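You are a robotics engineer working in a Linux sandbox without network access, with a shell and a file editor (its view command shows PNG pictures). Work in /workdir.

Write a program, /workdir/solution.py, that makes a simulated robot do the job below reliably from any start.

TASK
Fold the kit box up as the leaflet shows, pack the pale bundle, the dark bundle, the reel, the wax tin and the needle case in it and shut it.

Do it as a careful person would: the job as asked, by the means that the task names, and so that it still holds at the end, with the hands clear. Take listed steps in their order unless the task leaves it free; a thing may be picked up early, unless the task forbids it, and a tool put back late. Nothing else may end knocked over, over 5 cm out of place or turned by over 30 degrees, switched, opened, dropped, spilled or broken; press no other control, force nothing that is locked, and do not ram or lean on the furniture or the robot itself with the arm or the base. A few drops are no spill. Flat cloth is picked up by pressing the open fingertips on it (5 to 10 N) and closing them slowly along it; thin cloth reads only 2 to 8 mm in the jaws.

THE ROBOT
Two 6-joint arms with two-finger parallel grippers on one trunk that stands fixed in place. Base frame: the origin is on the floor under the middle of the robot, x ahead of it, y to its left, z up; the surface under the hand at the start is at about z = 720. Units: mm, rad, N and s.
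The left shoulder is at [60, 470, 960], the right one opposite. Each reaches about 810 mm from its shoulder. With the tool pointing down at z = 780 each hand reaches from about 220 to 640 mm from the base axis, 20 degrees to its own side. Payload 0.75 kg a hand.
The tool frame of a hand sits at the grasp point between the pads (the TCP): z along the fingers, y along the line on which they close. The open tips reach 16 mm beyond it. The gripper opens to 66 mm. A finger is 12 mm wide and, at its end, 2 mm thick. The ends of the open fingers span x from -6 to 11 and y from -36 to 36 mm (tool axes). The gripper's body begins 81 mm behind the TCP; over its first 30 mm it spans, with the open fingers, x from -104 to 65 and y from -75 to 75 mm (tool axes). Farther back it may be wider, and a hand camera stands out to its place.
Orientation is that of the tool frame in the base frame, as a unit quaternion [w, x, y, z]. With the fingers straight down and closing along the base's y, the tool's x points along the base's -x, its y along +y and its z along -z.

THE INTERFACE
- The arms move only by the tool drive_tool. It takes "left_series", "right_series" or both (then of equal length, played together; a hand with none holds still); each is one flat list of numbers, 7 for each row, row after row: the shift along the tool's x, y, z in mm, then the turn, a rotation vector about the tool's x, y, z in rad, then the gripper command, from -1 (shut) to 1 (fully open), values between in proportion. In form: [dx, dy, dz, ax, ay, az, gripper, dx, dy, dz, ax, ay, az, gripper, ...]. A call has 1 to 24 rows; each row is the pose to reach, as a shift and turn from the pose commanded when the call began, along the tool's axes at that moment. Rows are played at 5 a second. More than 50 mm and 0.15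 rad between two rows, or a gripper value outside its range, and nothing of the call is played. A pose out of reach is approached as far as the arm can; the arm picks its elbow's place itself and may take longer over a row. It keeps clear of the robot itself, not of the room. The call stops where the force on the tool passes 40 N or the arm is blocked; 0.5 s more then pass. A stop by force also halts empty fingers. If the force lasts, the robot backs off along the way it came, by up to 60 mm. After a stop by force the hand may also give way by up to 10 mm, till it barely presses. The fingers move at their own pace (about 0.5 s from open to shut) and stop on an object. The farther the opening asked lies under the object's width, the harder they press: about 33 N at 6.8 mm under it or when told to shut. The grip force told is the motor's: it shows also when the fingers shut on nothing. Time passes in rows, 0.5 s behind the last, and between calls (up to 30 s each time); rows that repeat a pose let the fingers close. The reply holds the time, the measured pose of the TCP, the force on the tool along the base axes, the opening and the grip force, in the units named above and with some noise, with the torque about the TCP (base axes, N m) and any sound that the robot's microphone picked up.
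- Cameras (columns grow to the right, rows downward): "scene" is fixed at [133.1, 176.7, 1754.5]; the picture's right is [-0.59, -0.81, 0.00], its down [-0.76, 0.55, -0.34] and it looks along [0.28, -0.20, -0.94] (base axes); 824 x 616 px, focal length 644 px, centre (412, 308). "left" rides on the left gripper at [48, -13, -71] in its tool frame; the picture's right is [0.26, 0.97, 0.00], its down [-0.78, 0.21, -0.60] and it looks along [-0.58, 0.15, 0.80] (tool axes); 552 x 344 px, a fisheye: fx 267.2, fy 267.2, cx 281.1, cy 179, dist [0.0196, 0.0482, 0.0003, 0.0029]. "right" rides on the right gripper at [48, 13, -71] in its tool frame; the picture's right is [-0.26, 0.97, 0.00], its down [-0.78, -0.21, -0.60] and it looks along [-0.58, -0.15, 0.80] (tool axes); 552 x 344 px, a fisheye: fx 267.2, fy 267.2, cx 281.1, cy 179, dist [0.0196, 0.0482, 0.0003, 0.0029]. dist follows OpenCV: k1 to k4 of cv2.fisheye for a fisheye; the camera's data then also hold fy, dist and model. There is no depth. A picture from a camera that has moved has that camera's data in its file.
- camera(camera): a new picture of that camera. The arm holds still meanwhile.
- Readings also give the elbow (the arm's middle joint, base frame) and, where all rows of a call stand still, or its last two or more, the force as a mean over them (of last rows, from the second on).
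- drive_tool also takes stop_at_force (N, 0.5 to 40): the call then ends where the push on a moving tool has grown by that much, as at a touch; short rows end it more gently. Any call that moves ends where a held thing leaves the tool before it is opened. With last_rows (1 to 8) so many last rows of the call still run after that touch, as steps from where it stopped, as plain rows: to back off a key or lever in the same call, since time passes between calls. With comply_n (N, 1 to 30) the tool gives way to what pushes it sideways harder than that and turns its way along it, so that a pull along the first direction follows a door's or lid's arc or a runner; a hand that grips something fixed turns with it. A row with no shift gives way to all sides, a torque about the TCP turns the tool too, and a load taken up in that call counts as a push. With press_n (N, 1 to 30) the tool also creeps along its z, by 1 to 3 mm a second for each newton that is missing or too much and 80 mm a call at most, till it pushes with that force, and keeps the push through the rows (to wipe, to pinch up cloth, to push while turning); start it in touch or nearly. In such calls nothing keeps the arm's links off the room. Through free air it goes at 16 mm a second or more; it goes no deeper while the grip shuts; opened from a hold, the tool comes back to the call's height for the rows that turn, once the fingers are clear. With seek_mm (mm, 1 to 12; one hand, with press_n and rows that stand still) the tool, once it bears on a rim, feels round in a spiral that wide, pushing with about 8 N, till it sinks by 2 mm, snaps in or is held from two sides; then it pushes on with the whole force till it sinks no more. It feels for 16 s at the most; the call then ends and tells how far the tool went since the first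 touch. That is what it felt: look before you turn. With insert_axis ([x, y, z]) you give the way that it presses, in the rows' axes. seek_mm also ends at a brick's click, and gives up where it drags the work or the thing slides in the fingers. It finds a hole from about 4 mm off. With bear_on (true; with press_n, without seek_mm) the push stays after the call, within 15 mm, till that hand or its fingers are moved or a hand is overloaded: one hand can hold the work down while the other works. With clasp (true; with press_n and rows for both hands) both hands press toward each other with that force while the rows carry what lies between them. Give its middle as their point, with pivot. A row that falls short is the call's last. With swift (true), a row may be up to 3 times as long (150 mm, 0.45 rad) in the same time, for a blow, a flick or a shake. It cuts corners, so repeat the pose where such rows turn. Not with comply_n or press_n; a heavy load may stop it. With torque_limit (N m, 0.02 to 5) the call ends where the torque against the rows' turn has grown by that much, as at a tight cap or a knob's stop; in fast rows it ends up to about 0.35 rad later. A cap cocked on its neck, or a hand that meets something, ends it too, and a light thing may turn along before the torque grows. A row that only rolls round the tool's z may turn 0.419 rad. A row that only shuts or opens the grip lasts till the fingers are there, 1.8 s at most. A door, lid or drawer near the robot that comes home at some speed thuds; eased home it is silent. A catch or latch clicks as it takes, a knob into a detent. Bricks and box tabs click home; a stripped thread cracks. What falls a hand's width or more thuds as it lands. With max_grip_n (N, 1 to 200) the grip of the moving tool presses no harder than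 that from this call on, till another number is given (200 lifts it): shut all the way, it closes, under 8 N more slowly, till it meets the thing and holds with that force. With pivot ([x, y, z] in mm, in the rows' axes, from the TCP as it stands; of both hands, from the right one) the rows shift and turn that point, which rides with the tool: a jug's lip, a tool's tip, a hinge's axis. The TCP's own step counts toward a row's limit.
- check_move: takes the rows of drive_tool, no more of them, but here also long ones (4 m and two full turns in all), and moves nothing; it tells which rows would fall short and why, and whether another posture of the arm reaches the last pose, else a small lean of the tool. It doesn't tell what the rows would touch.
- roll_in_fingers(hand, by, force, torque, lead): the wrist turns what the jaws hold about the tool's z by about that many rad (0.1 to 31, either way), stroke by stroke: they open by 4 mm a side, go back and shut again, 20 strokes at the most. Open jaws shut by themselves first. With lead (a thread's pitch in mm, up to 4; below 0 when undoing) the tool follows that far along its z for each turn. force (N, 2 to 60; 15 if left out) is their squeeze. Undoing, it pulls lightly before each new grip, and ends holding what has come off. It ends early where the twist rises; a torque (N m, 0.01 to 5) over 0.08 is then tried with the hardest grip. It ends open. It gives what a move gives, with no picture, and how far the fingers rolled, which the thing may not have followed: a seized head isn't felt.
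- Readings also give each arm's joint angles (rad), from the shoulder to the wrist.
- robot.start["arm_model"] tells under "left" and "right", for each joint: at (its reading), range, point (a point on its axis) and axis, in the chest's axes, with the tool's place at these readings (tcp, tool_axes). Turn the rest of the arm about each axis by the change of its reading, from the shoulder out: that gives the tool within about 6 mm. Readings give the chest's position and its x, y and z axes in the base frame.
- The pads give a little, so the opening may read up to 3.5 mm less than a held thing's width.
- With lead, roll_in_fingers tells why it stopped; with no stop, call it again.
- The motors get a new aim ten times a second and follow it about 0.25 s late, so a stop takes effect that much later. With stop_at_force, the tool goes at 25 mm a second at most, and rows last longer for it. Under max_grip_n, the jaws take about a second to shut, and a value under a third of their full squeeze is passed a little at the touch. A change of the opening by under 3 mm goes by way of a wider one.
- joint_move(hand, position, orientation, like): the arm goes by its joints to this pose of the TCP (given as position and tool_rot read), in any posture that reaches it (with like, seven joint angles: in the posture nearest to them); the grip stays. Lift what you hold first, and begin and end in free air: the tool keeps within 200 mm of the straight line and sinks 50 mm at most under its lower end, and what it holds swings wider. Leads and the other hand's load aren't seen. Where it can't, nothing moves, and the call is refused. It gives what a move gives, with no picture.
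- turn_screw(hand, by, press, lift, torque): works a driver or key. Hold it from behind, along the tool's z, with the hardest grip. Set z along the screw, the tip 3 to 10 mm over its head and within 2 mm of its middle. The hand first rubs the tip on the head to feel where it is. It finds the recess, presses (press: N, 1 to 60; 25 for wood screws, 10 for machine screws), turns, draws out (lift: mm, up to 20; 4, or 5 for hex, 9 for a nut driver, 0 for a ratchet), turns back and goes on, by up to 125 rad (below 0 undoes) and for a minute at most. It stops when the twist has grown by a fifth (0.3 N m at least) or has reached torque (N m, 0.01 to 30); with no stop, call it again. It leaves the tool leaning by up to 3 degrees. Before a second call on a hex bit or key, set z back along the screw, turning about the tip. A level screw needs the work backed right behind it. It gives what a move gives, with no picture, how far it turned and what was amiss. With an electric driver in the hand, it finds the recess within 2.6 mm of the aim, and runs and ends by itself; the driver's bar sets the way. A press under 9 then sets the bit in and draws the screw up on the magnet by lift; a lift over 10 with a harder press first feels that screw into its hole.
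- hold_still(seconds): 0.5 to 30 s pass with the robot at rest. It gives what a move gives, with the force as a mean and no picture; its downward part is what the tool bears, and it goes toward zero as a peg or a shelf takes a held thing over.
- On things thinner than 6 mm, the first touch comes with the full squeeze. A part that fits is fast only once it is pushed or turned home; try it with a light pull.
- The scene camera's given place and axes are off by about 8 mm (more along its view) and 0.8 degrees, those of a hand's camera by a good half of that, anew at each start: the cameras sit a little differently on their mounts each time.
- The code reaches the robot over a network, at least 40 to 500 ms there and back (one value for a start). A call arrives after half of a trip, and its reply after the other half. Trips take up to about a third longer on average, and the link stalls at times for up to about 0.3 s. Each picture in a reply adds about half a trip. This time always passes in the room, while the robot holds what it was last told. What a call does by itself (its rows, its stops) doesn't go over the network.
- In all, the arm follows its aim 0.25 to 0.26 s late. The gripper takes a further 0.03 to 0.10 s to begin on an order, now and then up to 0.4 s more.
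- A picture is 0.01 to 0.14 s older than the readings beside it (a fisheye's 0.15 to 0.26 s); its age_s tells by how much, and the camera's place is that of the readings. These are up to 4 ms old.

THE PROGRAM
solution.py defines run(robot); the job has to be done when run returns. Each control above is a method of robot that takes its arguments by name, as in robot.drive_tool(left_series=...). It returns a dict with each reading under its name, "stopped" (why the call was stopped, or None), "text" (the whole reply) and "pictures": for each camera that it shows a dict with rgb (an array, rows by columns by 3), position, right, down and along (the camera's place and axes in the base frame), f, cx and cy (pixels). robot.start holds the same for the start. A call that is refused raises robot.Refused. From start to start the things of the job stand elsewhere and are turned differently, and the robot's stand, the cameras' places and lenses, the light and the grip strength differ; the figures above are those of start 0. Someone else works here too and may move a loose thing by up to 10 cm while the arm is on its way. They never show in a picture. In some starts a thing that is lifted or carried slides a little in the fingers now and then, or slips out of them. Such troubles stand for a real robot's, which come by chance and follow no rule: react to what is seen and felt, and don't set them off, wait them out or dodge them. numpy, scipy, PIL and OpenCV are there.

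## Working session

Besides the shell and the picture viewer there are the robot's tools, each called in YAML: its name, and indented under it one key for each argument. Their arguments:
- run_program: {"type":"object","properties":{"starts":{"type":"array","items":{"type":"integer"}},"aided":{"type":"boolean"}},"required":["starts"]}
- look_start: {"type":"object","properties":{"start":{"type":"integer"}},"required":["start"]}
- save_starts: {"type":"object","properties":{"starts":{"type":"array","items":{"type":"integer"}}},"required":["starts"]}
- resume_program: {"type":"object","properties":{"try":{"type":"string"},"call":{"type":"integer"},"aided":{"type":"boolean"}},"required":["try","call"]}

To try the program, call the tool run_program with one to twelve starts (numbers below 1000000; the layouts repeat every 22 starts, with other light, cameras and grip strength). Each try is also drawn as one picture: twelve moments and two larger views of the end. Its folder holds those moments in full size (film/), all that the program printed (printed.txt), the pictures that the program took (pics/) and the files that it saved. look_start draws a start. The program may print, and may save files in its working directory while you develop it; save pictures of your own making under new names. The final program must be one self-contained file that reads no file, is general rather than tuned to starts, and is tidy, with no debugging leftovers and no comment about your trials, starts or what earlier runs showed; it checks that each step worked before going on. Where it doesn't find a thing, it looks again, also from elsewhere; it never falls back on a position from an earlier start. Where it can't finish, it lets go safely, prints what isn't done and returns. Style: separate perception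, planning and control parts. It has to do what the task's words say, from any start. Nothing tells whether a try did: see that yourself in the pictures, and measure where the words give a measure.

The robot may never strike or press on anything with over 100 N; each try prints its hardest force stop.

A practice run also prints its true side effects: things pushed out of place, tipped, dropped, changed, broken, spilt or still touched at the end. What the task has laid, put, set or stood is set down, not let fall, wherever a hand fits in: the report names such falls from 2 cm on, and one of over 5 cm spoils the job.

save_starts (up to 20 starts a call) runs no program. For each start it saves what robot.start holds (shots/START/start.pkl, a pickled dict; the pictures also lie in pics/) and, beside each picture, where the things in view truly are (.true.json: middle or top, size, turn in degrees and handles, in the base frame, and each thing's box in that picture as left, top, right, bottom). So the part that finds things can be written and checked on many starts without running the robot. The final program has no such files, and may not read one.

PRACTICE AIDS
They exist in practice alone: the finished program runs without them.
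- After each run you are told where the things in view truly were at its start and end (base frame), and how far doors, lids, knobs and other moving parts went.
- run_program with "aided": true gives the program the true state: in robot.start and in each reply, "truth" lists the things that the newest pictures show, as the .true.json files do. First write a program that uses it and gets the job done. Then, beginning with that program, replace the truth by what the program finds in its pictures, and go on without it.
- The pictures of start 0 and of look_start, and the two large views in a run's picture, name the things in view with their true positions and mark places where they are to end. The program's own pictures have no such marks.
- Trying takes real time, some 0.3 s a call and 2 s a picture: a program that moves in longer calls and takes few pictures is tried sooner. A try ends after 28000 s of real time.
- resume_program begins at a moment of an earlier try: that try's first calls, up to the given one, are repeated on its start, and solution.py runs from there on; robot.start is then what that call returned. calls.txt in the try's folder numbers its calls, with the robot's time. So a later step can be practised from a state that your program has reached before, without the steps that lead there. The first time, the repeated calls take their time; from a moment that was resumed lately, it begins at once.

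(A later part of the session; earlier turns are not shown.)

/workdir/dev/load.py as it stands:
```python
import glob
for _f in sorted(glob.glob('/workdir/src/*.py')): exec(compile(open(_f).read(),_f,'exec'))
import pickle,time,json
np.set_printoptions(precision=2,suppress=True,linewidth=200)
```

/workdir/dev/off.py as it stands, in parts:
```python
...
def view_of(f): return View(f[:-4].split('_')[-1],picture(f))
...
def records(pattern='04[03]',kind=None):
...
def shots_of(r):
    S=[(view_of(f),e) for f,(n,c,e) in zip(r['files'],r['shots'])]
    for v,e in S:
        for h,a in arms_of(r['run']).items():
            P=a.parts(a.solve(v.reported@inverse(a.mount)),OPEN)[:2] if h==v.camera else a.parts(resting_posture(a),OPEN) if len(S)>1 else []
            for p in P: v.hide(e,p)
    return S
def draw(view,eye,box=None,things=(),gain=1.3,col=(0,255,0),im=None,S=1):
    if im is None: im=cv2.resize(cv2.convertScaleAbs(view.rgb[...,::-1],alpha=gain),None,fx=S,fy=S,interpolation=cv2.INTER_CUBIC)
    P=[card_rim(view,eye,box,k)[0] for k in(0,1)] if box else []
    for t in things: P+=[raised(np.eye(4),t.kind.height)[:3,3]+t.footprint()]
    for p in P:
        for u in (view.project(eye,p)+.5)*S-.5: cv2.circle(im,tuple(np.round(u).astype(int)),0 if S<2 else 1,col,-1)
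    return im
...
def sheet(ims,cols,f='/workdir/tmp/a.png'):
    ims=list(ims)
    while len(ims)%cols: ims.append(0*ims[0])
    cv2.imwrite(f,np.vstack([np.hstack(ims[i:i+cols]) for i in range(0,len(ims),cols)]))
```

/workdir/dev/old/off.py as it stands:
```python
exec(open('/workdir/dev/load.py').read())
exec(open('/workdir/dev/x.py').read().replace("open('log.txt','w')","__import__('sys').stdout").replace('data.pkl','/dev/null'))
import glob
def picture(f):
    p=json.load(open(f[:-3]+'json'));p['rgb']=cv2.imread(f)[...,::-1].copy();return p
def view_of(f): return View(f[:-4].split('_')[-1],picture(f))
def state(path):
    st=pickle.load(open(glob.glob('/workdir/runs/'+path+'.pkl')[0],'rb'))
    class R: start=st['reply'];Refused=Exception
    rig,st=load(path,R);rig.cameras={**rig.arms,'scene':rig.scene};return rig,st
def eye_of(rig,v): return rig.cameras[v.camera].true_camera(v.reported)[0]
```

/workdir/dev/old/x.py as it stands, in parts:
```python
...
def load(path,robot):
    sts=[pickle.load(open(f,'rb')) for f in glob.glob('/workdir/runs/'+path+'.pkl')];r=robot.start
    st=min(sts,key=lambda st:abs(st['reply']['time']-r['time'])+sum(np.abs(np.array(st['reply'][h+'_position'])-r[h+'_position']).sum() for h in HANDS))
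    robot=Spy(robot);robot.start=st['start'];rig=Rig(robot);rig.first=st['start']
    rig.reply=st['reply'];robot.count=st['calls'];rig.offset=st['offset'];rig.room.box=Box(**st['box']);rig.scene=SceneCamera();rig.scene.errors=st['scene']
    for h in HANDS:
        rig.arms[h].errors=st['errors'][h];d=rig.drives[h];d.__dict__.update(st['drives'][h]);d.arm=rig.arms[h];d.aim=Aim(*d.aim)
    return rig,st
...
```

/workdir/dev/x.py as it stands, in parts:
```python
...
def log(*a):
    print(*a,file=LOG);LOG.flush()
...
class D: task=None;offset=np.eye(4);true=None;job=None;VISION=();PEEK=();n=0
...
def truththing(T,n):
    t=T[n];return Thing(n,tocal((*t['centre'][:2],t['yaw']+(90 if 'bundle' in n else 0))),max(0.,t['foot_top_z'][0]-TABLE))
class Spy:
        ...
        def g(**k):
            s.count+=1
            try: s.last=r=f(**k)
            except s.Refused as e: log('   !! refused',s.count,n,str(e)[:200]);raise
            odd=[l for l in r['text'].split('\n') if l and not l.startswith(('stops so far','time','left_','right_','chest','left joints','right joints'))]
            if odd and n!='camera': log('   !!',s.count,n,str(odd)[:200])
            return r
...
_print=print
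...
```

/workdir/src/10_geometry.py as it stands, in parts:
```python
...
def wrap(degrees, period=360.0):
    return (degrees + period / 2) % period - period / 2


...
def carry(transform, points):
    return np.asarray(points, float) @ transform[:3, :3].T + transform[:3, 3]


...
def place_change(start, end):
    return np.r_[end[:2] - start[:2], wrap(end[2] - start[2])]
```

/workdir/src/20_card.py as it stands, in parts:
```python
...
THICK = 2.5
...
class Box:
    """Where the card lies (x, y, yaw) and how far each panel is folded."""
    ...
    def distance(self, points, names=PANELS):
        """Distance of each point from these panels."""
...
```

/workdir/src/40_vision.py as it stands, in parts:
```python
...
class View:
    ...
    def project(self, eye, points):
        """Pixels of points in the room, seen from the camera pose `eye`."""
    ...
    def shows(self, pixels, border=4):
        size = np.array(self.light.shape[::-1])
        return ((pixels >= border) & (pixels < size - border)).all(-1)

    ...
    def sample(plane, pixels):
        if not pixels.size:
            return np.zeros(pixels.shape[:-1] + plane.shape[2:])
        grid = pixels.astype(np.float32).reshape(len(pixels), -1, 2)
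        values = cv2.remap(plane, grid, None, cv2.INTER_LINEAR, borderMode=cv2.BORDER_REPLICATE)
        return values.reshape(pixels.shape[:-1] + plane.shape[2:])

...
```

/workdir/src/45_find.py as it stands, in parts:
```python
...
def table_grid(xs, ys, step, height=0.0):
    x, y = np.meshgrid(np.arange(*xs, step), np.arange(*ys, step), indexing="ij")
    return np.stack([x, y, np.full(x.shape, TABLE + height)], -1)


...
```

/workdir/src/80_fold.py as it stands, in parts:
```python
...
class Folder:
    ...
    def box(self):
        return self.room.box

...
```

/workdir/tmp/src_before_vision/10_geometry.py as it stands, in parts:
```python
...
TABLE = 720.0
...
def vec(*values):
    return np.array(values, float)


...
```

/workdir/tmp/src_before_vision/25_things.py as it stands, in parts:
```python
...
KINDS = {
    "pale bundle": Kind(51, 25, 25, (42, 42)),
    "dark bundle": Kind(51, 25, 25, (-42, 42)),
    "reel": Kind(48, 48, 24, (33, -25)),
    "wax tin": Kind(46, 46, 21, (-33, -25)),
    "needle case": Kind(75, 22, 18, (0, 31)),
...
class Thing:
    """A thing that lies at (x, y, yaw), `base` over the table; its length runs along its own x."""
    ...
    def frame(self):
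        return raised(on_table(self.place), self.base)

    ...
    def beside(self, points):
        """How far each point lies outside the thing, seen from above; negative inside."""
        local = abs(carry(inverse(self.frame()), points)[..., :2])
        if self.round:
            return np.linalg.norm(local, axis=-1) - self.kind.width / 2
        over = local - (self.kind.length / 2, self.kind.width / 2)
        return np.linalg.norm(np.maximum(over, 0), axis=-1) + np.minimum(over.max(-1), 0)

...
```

View /workdir/tmp/a.png

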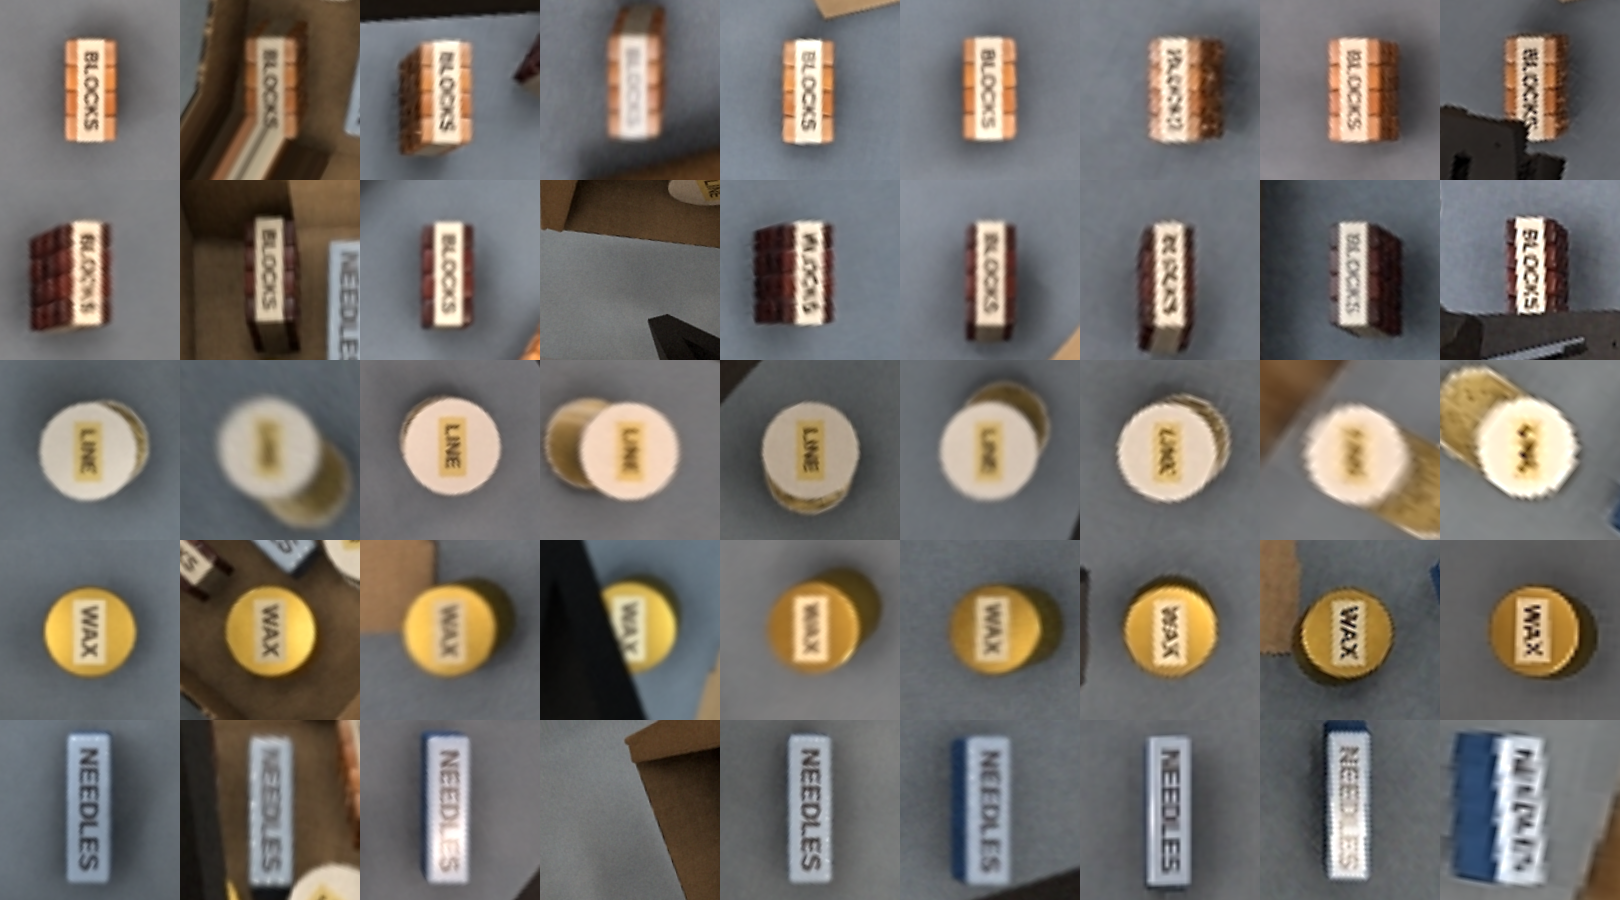

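```bash
cd /workdir; for s in 043_start135 043_start137 043_start141 043_start152 040_start127; do echo "--- $s"; grep -B7 -A14 "not in the jaws" runs/$s/log.txt | grep -E "carry|Setback|^  thing|!!|==" | cut -c1-150 | head -22; done 2>&1 | head -90
```

```text
--- 043_start135
== pack the pale bundle 1 t=1953 #937
  thing pale bundle [617.6 286.2  99.2] 0.0
    carry      l [234.2 344.3  41.1] lag [0.  2.3 0.3] F [-15   4   3] w 49.0 #941 
    carry      l [234.7 335.    8.1] lag [-0.9  1.7  0.1] F [-15   3   5] w 49.0 #946 
    carry      l [237.8 333.1   8.5] lag [ 2.2 -0.3  0.5] F [-7  2  2] w 0.0 #948 
>> Setback (pack the pale bundle): the pale bundle is not in the jaws
== find the pale bundle 2 t=1981 #951
  thing pale bundle [666.5 299.4 102.2] 0.0
  thing dark bundle [507.2 385.7 130.2] 0.0
  thing reel [ 549.  -310.1 -132.8] 0.0
  thing wax tin [ 425.4 -402.6  172.2] 0.0
  thing needle case [ 600.4 -395.9 -157.8] 0.0
== pack the pale bundle 2 t=2015 #972
  thing pale bundle [666.5 299.4 102.2] 0.0
    carry      l [269.1 345.6  37.4] lag [-1.4  2.1 -1.4] F [-12   4   4] w 65.8 #977 
    carry      l [283.  347.3   7.4] lag [-1.5  0.7 -0.6] F [-14   4   5] w 65.8 #982 
    carry      l [286.1 346.3   8.2] lag [ 1.6 -0.2  0.2] F [ 8 -3  0] w 50.1 #984 
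--- 043_start137
  thing pale bundle [423.6  -4.7 270.6] 3.0 local [38.7 43.5]
== pack the dark bundle 1 t=2125 #1004
  thing dark bundle [580.6 312.8 -74.4] 0.0
    carry      l [199.1 360.2  42.9] lag [ 2.9 -0.5  0.9] F [ 4 -2  3] w 48.6 #1008 
    carry      l [198.  360.7  12.3] lag [1.8 0.  4.3] F [-12   3   4] w 48.6 #1010 
    carry      l [192.1 361.4   5. ] lag [-4.1  0.7 -3. ] F [1 0 2] w 0.0 #1015 
>> Setback (pack the dark bundle): the dark bundle is not in the jaws
== find the dark bundle 1 t=2154 #1018
  thing pale bundle [423.6  -4.7 270.6] 3.0 local [38.7 43.5]
  thing dark bundle [665.7 297.6 -77.4] 0.0
  thing reel [ 399.4 -296.    -7.4] 0.0
  thing wax tin [ 582.4 -291.2   66.6] 0.0
  thing needle case [ 629.5 -410.8 -152.4] 0.0
== pack the dark bundle 2 t=2202 #1041
  thing dark bundle [665.7 297.6 -77.4] 0.0
    carry      l [265.8 342.   36.9] lag [-1.5 -0.2 -1.9] F [-12   4   3] w 66.1 #1045 
    carry      l [281.4 344.8   5.4] lag [ 0.  -0.6 -2.6] F [-14   6   4] w 66.1 #1049 
    carry      l [280.3 344.4   7.6] lag [-1.1 -1.  -0.4] F [1 0 0] w 50.2 #1052 
--- 043_start141
  thing dark bundle [343.8  -3.3  89.6] 3.0 local [-38.1  42.9]
== pack the reel 1 t=1764 #862
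  thing reel [ 583.5 -472.    11.6] 0.0
    carry      r [ 196.9 -435.8   39.6] lag [-1.  -2.7 -1.2] F [-10   0   2] w 66.0 #866 
    carry      r [ 200.4 -425.7    7.3] lag [-1.8 -0.2 -0.7] F [-9  1  4] w 66.0 #871 
    carry      r [ 202.9 -425.6    6.9] lag [ 0.6 -0.1 -1.1] F [-9  0  3] w 0.0 #873 
>> Setback (pack the reel): the reel is not in the jaws
== find the reel 1 t=1794 #876
  thing pale bundle [419.8  -2.8 -90.4] 3.0 local [37.9 43.5]
  thing dark bundle [343.8  -3.3  89.6] 3.0 local [-38.1  42.9]
  thing reel [ 515.5 -468.5   14.6] 0.0
  thing wax tin [ 582.1 -389.    -7.4] 0.0
  thing needle case [ 420.4 -495.8  -44.4] 0.0
== pack the reel 2 t=1847 #900
  thing reel [ 515.5 -468.5   14.6] 0.0
    carry      r [ 131.8 -413.2   40.7] lag [-1.   0.2 -0.1] F [2 1 3] w 66.0 #904 
    carry      r [ 132.5 -422.     7.9] lag [-1.7  0.1 -0.1] F [-7 -1  4] w 66.0 #909 
    carry      r [ 135.3 -421.7    7. ] lag [ 1.1  0.3 -1. ] F [-7 -1  3] w 46.0 #911 
== pack the wax tin 2 t=2239 #1143
  thing wax tin [382.3 -75.5  33.6] 3.0 local [-30.2 -27.7]
  thing wax tin [382.3 -75.5  33.6] 3.0 local [-30.2 -27.7]
    carry      r [-22.8 -19.2  72.6] lag [14.5  3.3 28.7] F [1 3 3] w 65.8 #1151 
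--- 043_start152
  thing reel [ 418.8  -76.9 -129.7] 3.0 local [ 34.4 -30.1]
== pack the wax tin 1 t=1850 #937
  thing wax tin [ 299.6 -430.5   83.3] 0.0
    carry      r [ -72.8 -383.6   40.2] lag [ 2.5  0.4 -0.6] F [2 0 3] w 65.9 #941 
    carry      r [ -84.  -384.2    9. ] lag [ 0.1 -0.3  1. ] F [3 0 4] w 65.9 #943 
    carry      r [ -84.9 -384.4    8.5] lag [-0.8 -0.4  0.5] F [2 0 4] w 0.0 #944 
>> Setback (pack the wax tin): the wax tin is not in the jaws
== find the wax tin 1 t=1873 #947
  thing pale bundle [423.5  -6.9 269.3] 3.0 local [38.9 39.9]
  thing dark bundle [346.4  -4.3 270.3] 3.0 local [-38.1  42.4]
  thing reel [ 418.8  -76.9 -129.7] 3.0 local [ 34.4 -30.1]
  thing wax tin [ 297.2 -354.5   84.3] 0.0
  thing needle case [ 393.8 -472.1 -120.7] 0.0
== pack the wax tin 2 t=1907 #969
  thing wax tin [ 297.2 -354.5   84.3] 0.0
    carry      r [ -85.5 -307.6   42.1] lag [1.1 0.4 0.1] F [2 2 4] w 65.6 #973 
    carry      r [ -85.  -308.1    8.6] lag [ 1.7 -0.1  0.6] F [-2 -1  6] w 65.6 #977 
    carry      r [ -87.8 -308.9    7.8] lag [-1.1 -0.9 -0.2] F [3 0 2] w 44.2 #980 
--- 040_start127
  thing dark bundle [458.3 314.  180.8] 0.0
== put the reel aside 1 t=297 #160
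  thing reel [ 473.  -341.1  -74.2] 0.0
    carry      r [-222.4  235.2   39.8] lag [ 0.2  1.1 -2.2] F [ 0 -1  4] w 66.0 #164 
    carry      r [-220.9  235.8    8.2] lag [1.7 1.6 0.2] F [4 5 4] w 66.0 #169 
    carry      r [-221.8  233.6    8.1] lag [ 0.8 -0.5  0.1] F [4 5 3] w 0.0 #171 
>> Setback (put the reel aside): the reel is not in the jaws
== find the reel 1 t=321 #173
  thing pale bundle [319.3 326.5 239.8] 0.0
  thing dark bundle [458.3 314.  180.8] 0.0
```

```bash
cd /workdir; cat > tmp/v8.py <<'E'
exec(open('/workdir/dev/off.py').read())
R=records('04[03]','thing')+records('04[03]','things')
LAB={'pale bundle':(51,14),'dark bundle':(51,14),'reel':(30,14),'wax tin':(32,16),'needle case':(66,14)}
data={n:[] for n in KINDS}
for r in R:
    S=shots_of(r);D.offset=r['offset']
    for n in ([r['what']] if r['what'] else KINDS):
        if n not in r['T'] or r['T'][n]['tilt']>3: continue
        t=truththing(r['T'],n);g=table_grid((-45,45),(-45,45),.5,0);g[...,2]=t.kind.height;P=carry(t.frame(),g)
        for v,e in S:
            u=v.project(e,P);c=u[50:130,70:110]
            if v.shows(c).all() and v.sample(v.clear,c).min()>.5 and n in {q['name'] for q in json.load(open([f for f,s in zip(r['files'],S) if s[0] is v][0][:-3]+'true.json'))['things']} if 0 else v.shows(c).all() and v.sample(v.clear,c).min()>.5:
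                data[n].append((v.camera,r['kind'],t.base,v.sample(v.rgb,u)))
pickle.dump(data,open('/workdir/tmp/tops.pkl','wb'))
x,y=np.meshgrid(np.arange(-45,45,.5),np.arange(-45,45,.5),indexing='ij');ims=[]
for n,d in data.items():
    t=Thing(n,(0,0,0));ins=t.beside(np.stack([x,y,0*x+TABLE],-1))<-1.5;l,w=LAB[n]
    body=ins&((abs(x)>l/2+1.5)|(abs(y)>w/2+1.5));lab=(abs(x)<l/2-1)&(abs(y)<w/2-.7)&(abs(y)>w/2-2);txt=(abs(x)<l/2-5)&(abs(y)<4);ring=(t.beside(np.stack([x,y,0*x+TABLE],-1))>1.5)&(t.beside(np.stack([x,y,0*x+TABLE],-1))<4)
    for nm,m in(('body',body),('label',lab),('text',txt),('ring',ring)):
        C=np.array([np.median(i[m],0) if nm!='text' else i[m].mean(0) for *_,i in d]);L=C.sum(1)+30;A=(C[:,0]-C[:,1])/L;B=(C[:,1]-C[:,2])/L
        _print(f'{n:12s}{nm:6s}',len(d),np.median(C,0).round(),'L',np.percentile(L,(5,50,95)).round(),'A',np.percentile(100*A,(5,50,95)).round(),'B',np.percentile(100*B,(5,50,95)).round())
    near=[i for c,k,b,i in d if k=='thing'];m=np.mean(near,0);ims.append(cv2.resize(np.uint8(np.clip(m[...,::-1]*1.2,0,255)),None,fx=2,fy=2))
    _print('  across',np.log(m.sum(2)[70:110].mean(0))[58:123:2].round(1))
    _print('  along',np.log(m.sum(2)[:,84:97].mean(1))[10:171:4].round(1))
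sheet(ims,5)
E
python3 tmp/v8.py
```

```text
pale bundle body   119 [178. 124.  84.] L [290. 419. 486.] A [10. 14. 18.] B [ 6. 10. 12.]
pale bundle label  119 [214. 184. 158.] L [430. 585. 699.] A [2. 5. 8.] B [2. 5. 6.]
pale bundle text   119 [171. 152. 133.] L [364. 483. 637.] A [2. 4. 5.] B [1. 4. 5.]
pale bundle ring   119 [96. 94. 93.] L [152. 312. 375.] A [-2.  2. 12.] B [-2. -0. 10.]
  across [5.4 5.3 5.3 5.4 5.6 5.7 5.8 5.8 5.9 6.  6.2 6.3 6.3 6.2 6.1 6.1 6.1 6.1 6.1 6.2 6.3 6.3 6.3 6.1 5.9 5.9 5.9 5.8 5.7 5.6 5.4 5.4 5.4]
  along [5.6 5.6 5.6 5.6 5.6 5.6 5.5 5.9 6.3 6.3 6.1 5.9 5.9 6.1 6.  6.2 6.2 6.  6.2 6.  6.1 6.1 6.2 6.2 6.  6.  6.1 6.2 6.  6.  6.2 6.3 6.2 5.7 5.5 5.5 5.5 5.5 5.5 5.5 5.6]
dark bundle body   125 [83. 48. 43.] L [138. 205. 289.] A [ 6. 16. 22.] B [0. 3. 6.]
dark bundle label  125 [202. 183. 164.] L [392. 578. 693.] A [2. 3. 6.] B [2. 3. 5.]
dark bundle text   125 [167. 150. 131.] L [343. 478. 607.] A [2. 4. 5.] B [2. 4. 5.]
dark bundle ring   125 [90. 90. 94.] L [165. 301. 361.] A [-2. -0. 10.] B [-2. -1.  9.]
  across [5.4 5.4 5.4 5.3 5.3 5.2 5.2 5.2 5.4 5.8 6.2 6.3 6.3 6.1 6.  6.1 6.1 6.1 6.1 6.1 6.3 6.3 6.1 5.8 5.3 5.1 5.1 5.1 5.1 5.2 5.2 5.3 5.3]
  along [5.7 5.7 5.7 5.6 5.6 5.6 5.6 5.8 6.2 6.3 6.2 5.9 5.9 6.  5.9 6.1 6.3 6.  6.1 6.  6.  6.  6.1 6.1 5.9 5.9 6.  6.2 6.  5.9 6.1 6.3 6.3 5.9 5.5 5.4 5.5 5.6 5.6 5.7 5.7]
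reel        body   117 [202. 183. 164.] L [494. 578. 675.] A [2. 3. 4.] B [2. 3. 4.]
reel        label  117 [193. 167. 116.] L [416. 505. 586.] A [4. 6. 7.] B [ 8. 10. 14.]
reel        text   117 [144. 118.  69.] L [308. 360. 424.] A [6. 7. 9.] B [12. 13. 15.]
reel        ring   117 [92. 89. 85.] L [198. 297. 358.] A [-1.  1.  9.] B [-1.  1.  9.]
  across [6.3 6.3 6.3 6.3 6.3 6.3 6.3 6.3 6.2 6.2 6.1 6.1 6.  5.8 5.7 5.7 5.7 5.7 5.7 5.8 6.  6.1 6.1 6.2 6.2 6.3 6.3 6.3 6.3 6.3 6.3 6.3 6.3]
  along [5.6 5.5 5.5 5.5 5.4 5.4 5.4 5.4 6.  6.3 6.3 6.3 6.2 6.1 6.  5.6 6.  6.  5.6 5.7 5.7 5.6 5.7 5.5 5.8 5.9 6.1 6.1 6.2 6.3 6.3 6.2 5.8 5.4 5.4 5.5 5.5 5.5 5.5 5.5 5.5]
wax tin     body   121 [170. 127.  53.] L [285. 380. 492.] A [ 8. 11. 12.] B [16. 19. 21.]
wax tin     label  121 [200. 172. 128.] L [434. 526. 622.] A [4. 5. 7.] B [ 7.  9. 12.]
wax tin     text   121 [143. 123.  94.] L [322. 388. 462.] A [4. 5. 7.] B [6. 8. 9.]
wax tin     ring   121 [79. 79. 78.] L [163. 266. 338.] A [-1.  0. 12.] B [-1.  1. 12.]
  across [5.9 5.9 5.9 5.9 5.9 5.9 5.9 5.9 6.1 6.2 6.2 6.2 6.  5.9 5.7 5.7 5.8 5.8 5.8 5.9 6.1 6.2 6.2 6.2 6.  5.9 5.9 5.9 5.9 5.9 5.9 5.9 5.9]
  along [5.5 5.5 5.5 5.5 5.5 5.4 5.4 5.4 5.3 5.6 5.8 5.8 6.  6.2 5.9 5.7 5.7 5.6 5.7 6.  5.7 5.7 5.9 6.1 5.7 5.7 6.  6.2 6.1 5.9 5.9 5.7 5.2 5.3 5.3 5.4 5.4 5.5 5.5 5.5 5.5]
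needle case body   135 [140. 147. 157.] L [395. 475. 553.] A [-3. -1. -0.] B [-3. -2. -1.]
needle case label  135 [147. 155. 165.] L [412. 497. 610.] A [-3. -1.  1.] B [-4. -2. -1.]
needle case text   135 [109. 111. 118.] L [300. 368. 512.] A [-2. -0.  2.] B [-3. -1.  0.]
needle case ring   135 [75. 77. 81.] L [174. 261. 341.] A [-3. -1.  8.] B [-3. -1.  8.]
  across [5.3 5.2 5.2 5.2 5.2 5.5 5.9 6.1 6.1 6.1 6.1 6.  5.7 5.6 5.8 5.8 5.7 5.8 5.8 5.7 5.7 6.  6.1 6.1 6.1 6.  5.9 5.5 5.2 5.2 5.2 5.2 5.3]
  along [5.5 5.6 6.  6.2 6.1 5.8 5.6 5.7 5.5 5.8 5.5 5.7 5.9 5.9 5.8 5.5 5.8 5.9 5.9 5.4 6.  5.8 5.5 5.7 5.6 6.  6.  5.8 5.4 5.8 5.9 6.  5.7 5.8 5.8 5.9 6.2 6.2 5.9 5.5 5.4]
```

```bash
cd /workdir; cat > src/48_tops.py <<'E'
# ======================================================================================
# Perception: the things, known by their tops
# ======================================================================================

Look = namedtuple("Look", "body label label_size ink word word_size")
LOOKS = {
    "pale bundle": Look((178, 124, 84), (214, 192, 168), (51, 14), (90, 78, 66), "BLOCKS", (44, 9)),
    "dark bundle": Look((83, 48, 43), (206, 187, 166), (51, 14), (90, 78, 66), "BLOCKS", (44, 9)),
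    "reel": Look((202, 183, 164), (193, 167, 112), (30, 14), (70, 54, 28), "LINE", (22, 8)),
    "wax tin": Look((170, 127, 53), (200, 174, 132), (32, 16), (66, 56, 44), "WAX", (25, 9)),
    "needle case": Look((140, 147, 157), (147, 155, 165), (66, 14), (56, 54, 56), "NEEDLES", (61, 10)),
}
Sighting = namedtuple("Sighting", "likeness thing")
LIKE_ENOUGH = 0.45


def shades(rgb):
    """Planes of lightness, redness and yellowness; stronger light only adds to the first."""
    red, green, blue = cv2.split(np.float32(rgb))
    light = red + green + blue + 30
    return np.log(light), 4 * (red - green) / light, 4 * (green - blue) / light


@functools.cache
def portrait(name, step):
    """A thing's top on dull ground, `step` mm to the pixel, and how far outside the top each pixel lies."""
    look, grid = LOOKS[name], table_grid((-42, 42.1), (-42, 42.1), 0.25)
    beside, word = Thing(name, (0, 0, 0)).beside(grid), np.zeros((80, 400), np.uint8)
    rgb = np.where(beside[..., None] < 0, look.body, (86, 84, 84))
    rgb[(abs(grid[..., :2]) < vec(*look.label_size) / 2).all(-1)] = look.label
    cv2.putText(word, look.word, (10, 60), cv2.FONT_HERSHEY_SIMPLEX, 2, 1, 8)
    left, top, width, height = cv2.boundingRect(word)
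    word = cv2.resize(word[top:top + height, left:left + width], tuple(4 * size for size in look.word_size))
    rgb[tuple((np.argwhere(word[::-1].T) + len(grid) // 2 - 2 * np.array(look.word_size)).T)] = look.ink
    every = int(4 * step)
    return cv2.GaussianBlur(np.float32(rgb), (0, 0), 2 + 1.2 * step)[::every, ::every], np.float32(beside[::every, ::every])


def match_top(view, eye, name, grid, yaws):
    """The place, among those of a grid at the height of a thing's top, where the picture is most like that top.

    Likeness is 1 where pattern and colours agree, 0 where the patterns have nothing in common.
    """
    step, pixels = grid[1, 0, 0] - grid[0, 0, 0], view.project(eye, grid)
    planes = shades(cv2.GaussianBlur(view.sample(view.rgb, pixels), (0, 0), 0.6))
    rgb, beside = portrait(name, step)
    best, size, shown = (-1.0, None), len(rgb), view.shows(pixels) & ((grid - eye[:3, 3]) @ eye[:3, 2] > 0)
    for yaw in yaws:
        rotation = cv2.getRotationMatrix2D((size // 2, size // 2), yaw, 1)
        drawn, outside = (cv2.warpAffine(plane, rotation, (size, size), borderMode=cv2.BORDER_REPLICATE) for plane in (rgb, beside))
        shared = apart = 0
        for plane, wanted, margin, cast in zip(planes, shades(drawn), (3, 0, 0), (0.02, 1, 1)):
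            weights = np.float32((outside < margin) / (outside < margin).sum())
            level = (weights * wanted).sum()
            mean, square = (cv2.filter2D((plane - level) ** power, -1, weights) for power in (1, 2))
            shared += 2 * cv2.filter2D(plane - level, -1, weights * (wanted - level))
            apart += square - (1 - cast) * mean ** 2 + (weights * (wanted - level) ** 2).sum()
        likeness = shown * shared / apart
        if likeness.max() > best[0]:
            best = likeness.max(), (*grid[np.unravel_index(likeness.argmax(), likeness.shape)][:2], yaw)
    return best


def sight(view, eye, name, box, xs=(170, 800), ys=(-640, 640)):
    """The likest place for a thing within these bounds of the table."""
    height = KINDS[name].height
    _, (x, y, yaw) = match_top(view, eye, name, table_grid(xs, ys, 2.0, height), range(0, 180, 15))
    base = THICK * (box.distance(vec(x, y, TABLE)[None])[0] < 1)
    near = table_grid((x - 48, x + 48), (y - 48, y + 48), 0.75, base + height)
    likeness, place = match_top(view, eye, name, near, [yaw + flip + more for flip in (0, 180) for more in range(-10, 11, 2)])
    return Sighting(likeness, Thing(name, place, base))
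E
cat > dev/ething.py <<'E'
"ething.py thing|things step [ids]"
import os;os.environ['OMP_NUM_THREADS']=os.environ['OPENBLAS_NUM_THREADS']='1'
exec(open('/workdir/dev/off.py').read());cv2.setNumThreads(1)
import multiprocessing as mp
R=[r for r in records(os.environ.get('RUNS','04[03]'),sys.argv[1]) if not(r['id'].startswith('040.131') and int(r['id'].split('.')[-1])>55)]
R=[r for r in R if r['id'] in sys.argv[3:]] if sys.argv[3:] else R[::int(sys.argv[2])]
def one(r):
    S=shots_of(r);D.offset=r['offset'];box=Box(*r['box']);out=[]
    for n in ([r['what']] if r['what'] and not os.environ.get('ALL') else KINDS):
        t=truththing(r['T'],n) if n in r['T'] else None
        for k,(v,e) in enumerate(S):
            t0=time.process_time()
            if r['what']: x,y,_=r['things'][r['what']][0];s=sight(v,e,n,box,(x-130,x+130),(y-130,y+130))
            else: s=sight(v,e,n,box)
            d=place_change(t.place,s.thing.place) if t else vec(999,999,0);d[2]=0 if s.thing.round else wrap(d[2],180)
            out.append((r['id'],n,k,v.camera,s.likeness,d,s.thing.place,t and t.base,time.process_time()-t0,n==r['what']))
    return out
with mp.Pool(2) as p: O=sum(p.map(one,R,1),[])
pickle.dump(O,open('/workdir/tmp/ething.pkl','wb'))
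for n in KINDS:
    G=[o for o in O if o[1]==n and abs(o[5][:2]).max()<15];B=[o for o in O if o[1]==n and abs(o[5][:2]).max()>=15];d=np.array([o[5] for o in G])
    _print(f'{n:12s}',len(G),'like',(100*np.percentile([o[4] for o in G],(0,5,50,100))).round(),'sd',d.std(0),'max',abs(d).max(0),'| false',len(B),B and (100*np.percentile([o[4] for o in B],(50,95,100))).round())
    for o in sorted([o for o in G if o[9]],key=lambda o:o[4])[:2]+sorted(B,key=lambda o:-o[4])[:2]+[o for o in B if o[9]][:3]: _print('      ',o[0],o[2],o[3],'%.2f'%o[4],o[5],o[6],o[7])
    if sys.argv[1]=='things':
        W=[max([o for o in O if o[0]==i and o[1]==n],key=lambda o:o[4]) for i in {o[0] for o in O}];_print('    best',np.sort([round(100*o[4]) for o in W])[:12],'wrong',[(o[0],round(100*o[4])) for o in W if abs(o[5][:2]).max()>8])
_print('cpu',np.mean([o[8] for o in O]))
E
cat dev/load.py; time python3 dev/ething.py thing 1
```

```text
import glob
for _f in sorted(glob.glob('/workdir/src/*.py')): exec(compile(open(_f).read(),_f,'exec'))
import pickle,time,json
np.set_printoptions(precision=2,suppress=True,linewidth=200)
pale bundle  42 like [62. 63. 76. 86.] sd [1.  1.2 0.8] max [2.  3.5 2.1] | false 0 []
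       043.144.49 0 left 0.62 [-0.3 -3.5  0.3] [422.3  -8.  272. ] 3.0
       043.149.36 0 left 0.63 [-0.6 -1.3  1. ] [423.3  87.5 270. ] 3.0
dark bundle  46 like [65. 70. 83. 91.] sd [0.9 0.8 0.6] max [2.3 2.  1.1] | false 0 []
       043.149.38 0 left 0.65 [-1.4  0.3  1. ] [346.6  93.  270. ] 3.0
       043.137.37 0 left 0.69 [-0.8 -1.8  0.4] [665.  295.8 283. ] 0.0
reel         32 like [88. 89. 93. 96.] sd [0.6 0.6 0. ] max [1.5 1.2 0. ] | false 0 []
       040.131.47 0 right 0.88 [ 0.  -0.7  0. ] [ 606.  -400.6  139. ] 0.0
       043.152.36 0 right 0.89 [-0.6 -0.4  0. ] [418.2 -77.3 231. ] 3.0
wax tin      37 like [67. 69. 80. 86.] sd [0.9 0.6 0. ] max [2.8 1.2 0. ] | false 0 []
       043.141.45 0 right 0.67 [ 0.3 -0.8  0. ] [382.6 -76.3  34. ] 3.0
       040.131.50 0 right 0.69 [0.6 0.6 0. ] [356.4 -92.5 176. ] 3.0
needle case  41 like [62. 64. 77. 86.] sd [0.6 0.8 0.6] max [2.2 2.2 1.4] | false 1 [31. 31. 31.]
       043.150.36 0 right 0.62 [-0.4 -0.5 -0.7] [384.7 -18.2  90. ] 3.0
       043.137.48 0 right 0.64 [-0.6 -0.9 -0.6] [388.1 -18.  270. ] 3.0
       043.149.46 0 right 0.31 [128.5 -52.4   1. ] [512.5  29.3  90. ] 3.0
       043.149.46 0 right 0.31 [128.5 -52.4   1. ] [512.5  29.3  90. ] 3.0
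cpu 0.5129812999849249
real	0m53.821s
user	1m45.124s
sys	0m0.262s
```

```bash
cd /workdir; grep -n "thing needle" runs/043_start149/log.txt | cut -c1-150; python3 - <<'E'
exec(open('/workdir/dev/off.py').read())
R={r['id']:r for r in records('043','thing')};ims=[]
for i in ('043.149.46','043.144.49','043.150.36'):
    r=R[i];D.offset=r['offset'];(v,e),=shots_of(r);ims.append(draw(v,e,None,[truththing(r['T'],r['what'])]));_print(r['T'][r['what']],r['things'][r['what']])
sheet(ims,3)
E
time python3 dev/ething.py things 1
```

```text
10:  thing needle case [ 586.2 -349.2  -53. ] 0.0
410:  thing needle case [ 586.2 -349.2  -53. ] 0.0
419:  thing needle case [ 537.2 -356.2   60. ] 0.0
420:  thing needle case [ 537.2 -356.2   60. ] 0.0
429:  thing needle case [383.9  81.7  89. ] 3.0 local [  0.5 -32.6]
{'name': 'needle case', 'centre': [382.0, 86.0, 732.0], 'size': [75.0, 22.0, 18.0], 'yaw': 89.0, 'tilt': 0, 'foot_top_z': [723.0, 741.0]} (array([384.5,  80.1, 449.4]), 2.5)
{'name': 'pale bundle', 'centre': [416.0, -4.0, 735.0], 'size': [25.0, 51.0, 25.0], 'yaw': 2.0, 'tilt': 0, 'foot_top_z': [723.0, 748.0]} (array([421.5,  -4.7,  91.9]), 2.5)
{'name': 'needle case', 'centre': [381.0, -14.0, 732.0], 'size': [75.0, 22.0, 18.0], 'yaw': 91.0, 'tilt': 0, 'foot_top_z': [723.0, 741.0]} (array([384.7, -16.7,  90.4]), 2.5)
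Still running in the background as job /tmp/bash_jobs.1000/6f2f7b446b83 (pid 11711).
```

View /workdir/tmp/a.png

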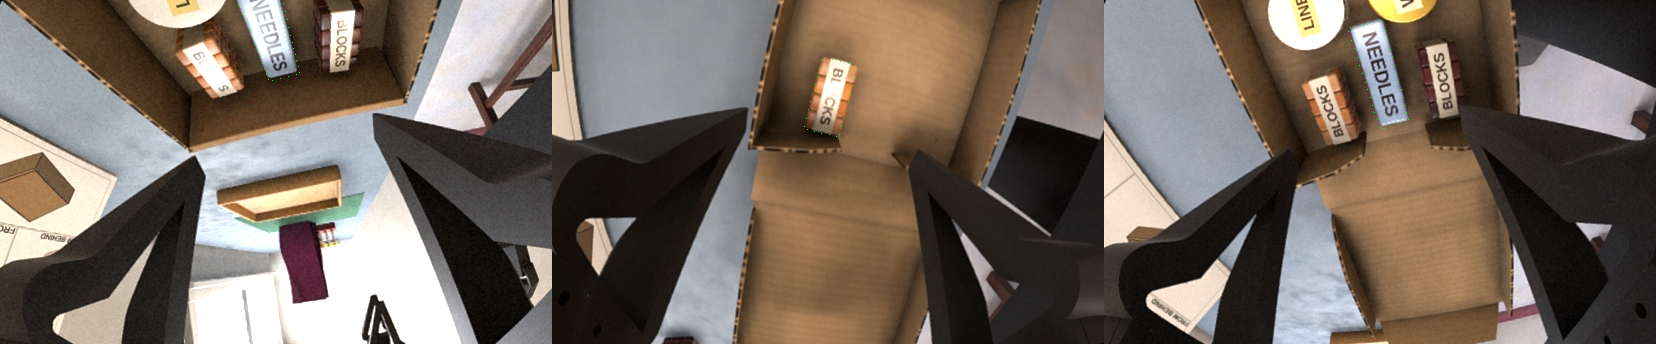

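```bash
cd /workdir; J=/tmp/bash_jobs.1000/6f2f7b446b83; ls $J; cat $J/rc; tail -45 $J/stdout | cut -c1-220; tail -5 $J/stderr; pgrep -af ething
```

```text
pid
rc
stderr
stdout
waiter
0
10:  thing needle case [ 586.2 -349.2  -53. ] 0.0
410:  thing needle case [ 586.2 -349.2  -53. ] 0.0
419:  thing needle case [ 537.2 -356.2   60. ] 0.0
420:  thing needle case [ 537.2 -356.2   60. ] 0.0
429:  thing needle case [383.9  81.7  89. ] 3.0 local [  0.5 -32.6]
{'name': 'needle case', 'centre': [382.0, 86.0, 732.0], 'size': [75.0, 22.0, 18.0], 'yaw': 89.0, 'tilt': 0, 'foot_top_z': [723.0, 741.0]} (array([384.5,  80.1, 449.4]), 2.5)
{'name': 'pale bundle', 'centre': [416.0, -4.0, 735.0], 'size': [25.0, 51.0, 25.0], 'yaw': 2.0, 'tilt': 0, 'foot_top_z': [723.0, 748.0]} (array([421.5,  -4.7,  91.9]), 2.5)
{'name': 'needle case', 'centre': [381.0, -14.0, 732.0], 'size': [75.0, 22.0, 18.0], 'yaw': 91.0, 'tilt': 0, 'foot_top_z': [723.0, 741.0]} (array([384.7, -16.7,  90.4]), 2.5)
pale bundle  89 like [42. 55. 79. 87.] sd [1.5 2.1 1. ] max [ 8.1 11.5  5.5] | false 135 [42. 53. 63.]
       043.141.47 3 right 0.63 [-139.6   32.1    1.4] [322.   3.  90.] 3.0
       040.116.50 5 right 0.54 [-84.6   8.8 -10.9] [390.5 -24.2 261. ] 3.0
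    best [74 75 76 77 78 78 79 79 79 80 80 80] wrong []
dark bundle  87 like [44. 61. 74. 89.] sd [1.5 2.3 0.9] max [ 9.7 13.4  3.7] | false 137 [52. 62. 77.]
       040.116.50 4 right 0.77 [ 254.6 -568.8  -81.9] [ 644.8 -592.8  180. ] 3.0
       040.116.50 3 right 0.74 [ 220.4 -568.8  -81.9] [ 610.5 -592.8  180. ] 3.0
    best [61 69 72 73 74 74 74 74 75 75 76 77] wrong [('040.116.52', 83), ('040.116.50', 77)]
reel         101 like [35. 52. 91. 97.] sd [2.  1.7 0. ] max [12.   7.6  0. ] | false 123 [33. 40. 43.]
       043.146.0 4 right 0.43 [191.8 233.1   0. ] [724.8 -43.2 141. ] 0.0
       040.121.0 5 right 0.42 [142.3 242.2   0. ] [ 745.2 -228.   176. ] 0.0
    best [89 90 90 90 91 91 91 91 92 92 92 93] wrong []
wax tin      105 like [18. 50. 74. 85.] sd [1.1 1.1 0. ] max [3.8 4.8 0. ] | false 119 [20. 30. 39.]
       043.137.36 2 left 0.39 [-157.9  273.5    0. ] [424.5 -17.8 268. ] 0.0
       043.141.47 4 right 0.35 [81.7 41.3  0. ] [464.  -34.2 268. ] 3.0
    best [67 71 71 71 72 73 74 74 75 76 76 76] wrong []
needle case  93 like [50. 58. 77. 87.] sd [1.  1.1 0.8] max [2.9 5.  2.8] | false 131 [37. 41. 51.]
       043.146.0 3 right 0.51 [-17.3  11.8  -1.3] [ 409.5 -236.   148. ] 0.0
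       040.116.50 0 left 0.43 [-80.6 617.   22.1] [346.5 571.  103. ] 3.0
    best [68 69 69 70 73 76 76 76 77 78 79 80] wrong []
cpu 1.6607930802946433

real	16m30.639s
user	30m59.418s
sys	0m5.771s
```

```bash
cd /workdir; cat > tmp/v9.py <<'E'
exec(open('/workdir/dev/off.py').read())
O=pickle.load(open('/workdir/tmp/ething.pkl','rb'));R={r['id']:r for r in records('04[03]','things')};ims=[]
for n,c in (('dark bundle',18),('pale bundle',9),('needle case',4),('reel',5)):
  for o in sorted([o for o in O if o[1]==n and abs(o[5][:2]).max()>=15],key=lambda o:-o[4])[:c]:
    r=R[o[0]];v=view_of(r['files'][o[2]]);e=r['shots'][o[2]][2];t=Thing(n,o[6]);g=table_grid((-45,45),(-45,45),.5,0);g[...,2]=t.kind.height
    im=np.uint8(v.sample(v.rgb,v.project(e,carry(t.frame(),g)))[...,::-1]).copy();cv2.putText(im,'%s %.2f'%(o[0],o[4]),(2,12),0,.42,(0,255,255));cv2.putText(im,'%s %d %d'%(n[:4],*o[6][:2]),(2,174),0,.42,(0,255,255));ims.append(im)
sheet(ims,9)
E
python3 tmp/v9.py
```

```text
(no output)
```

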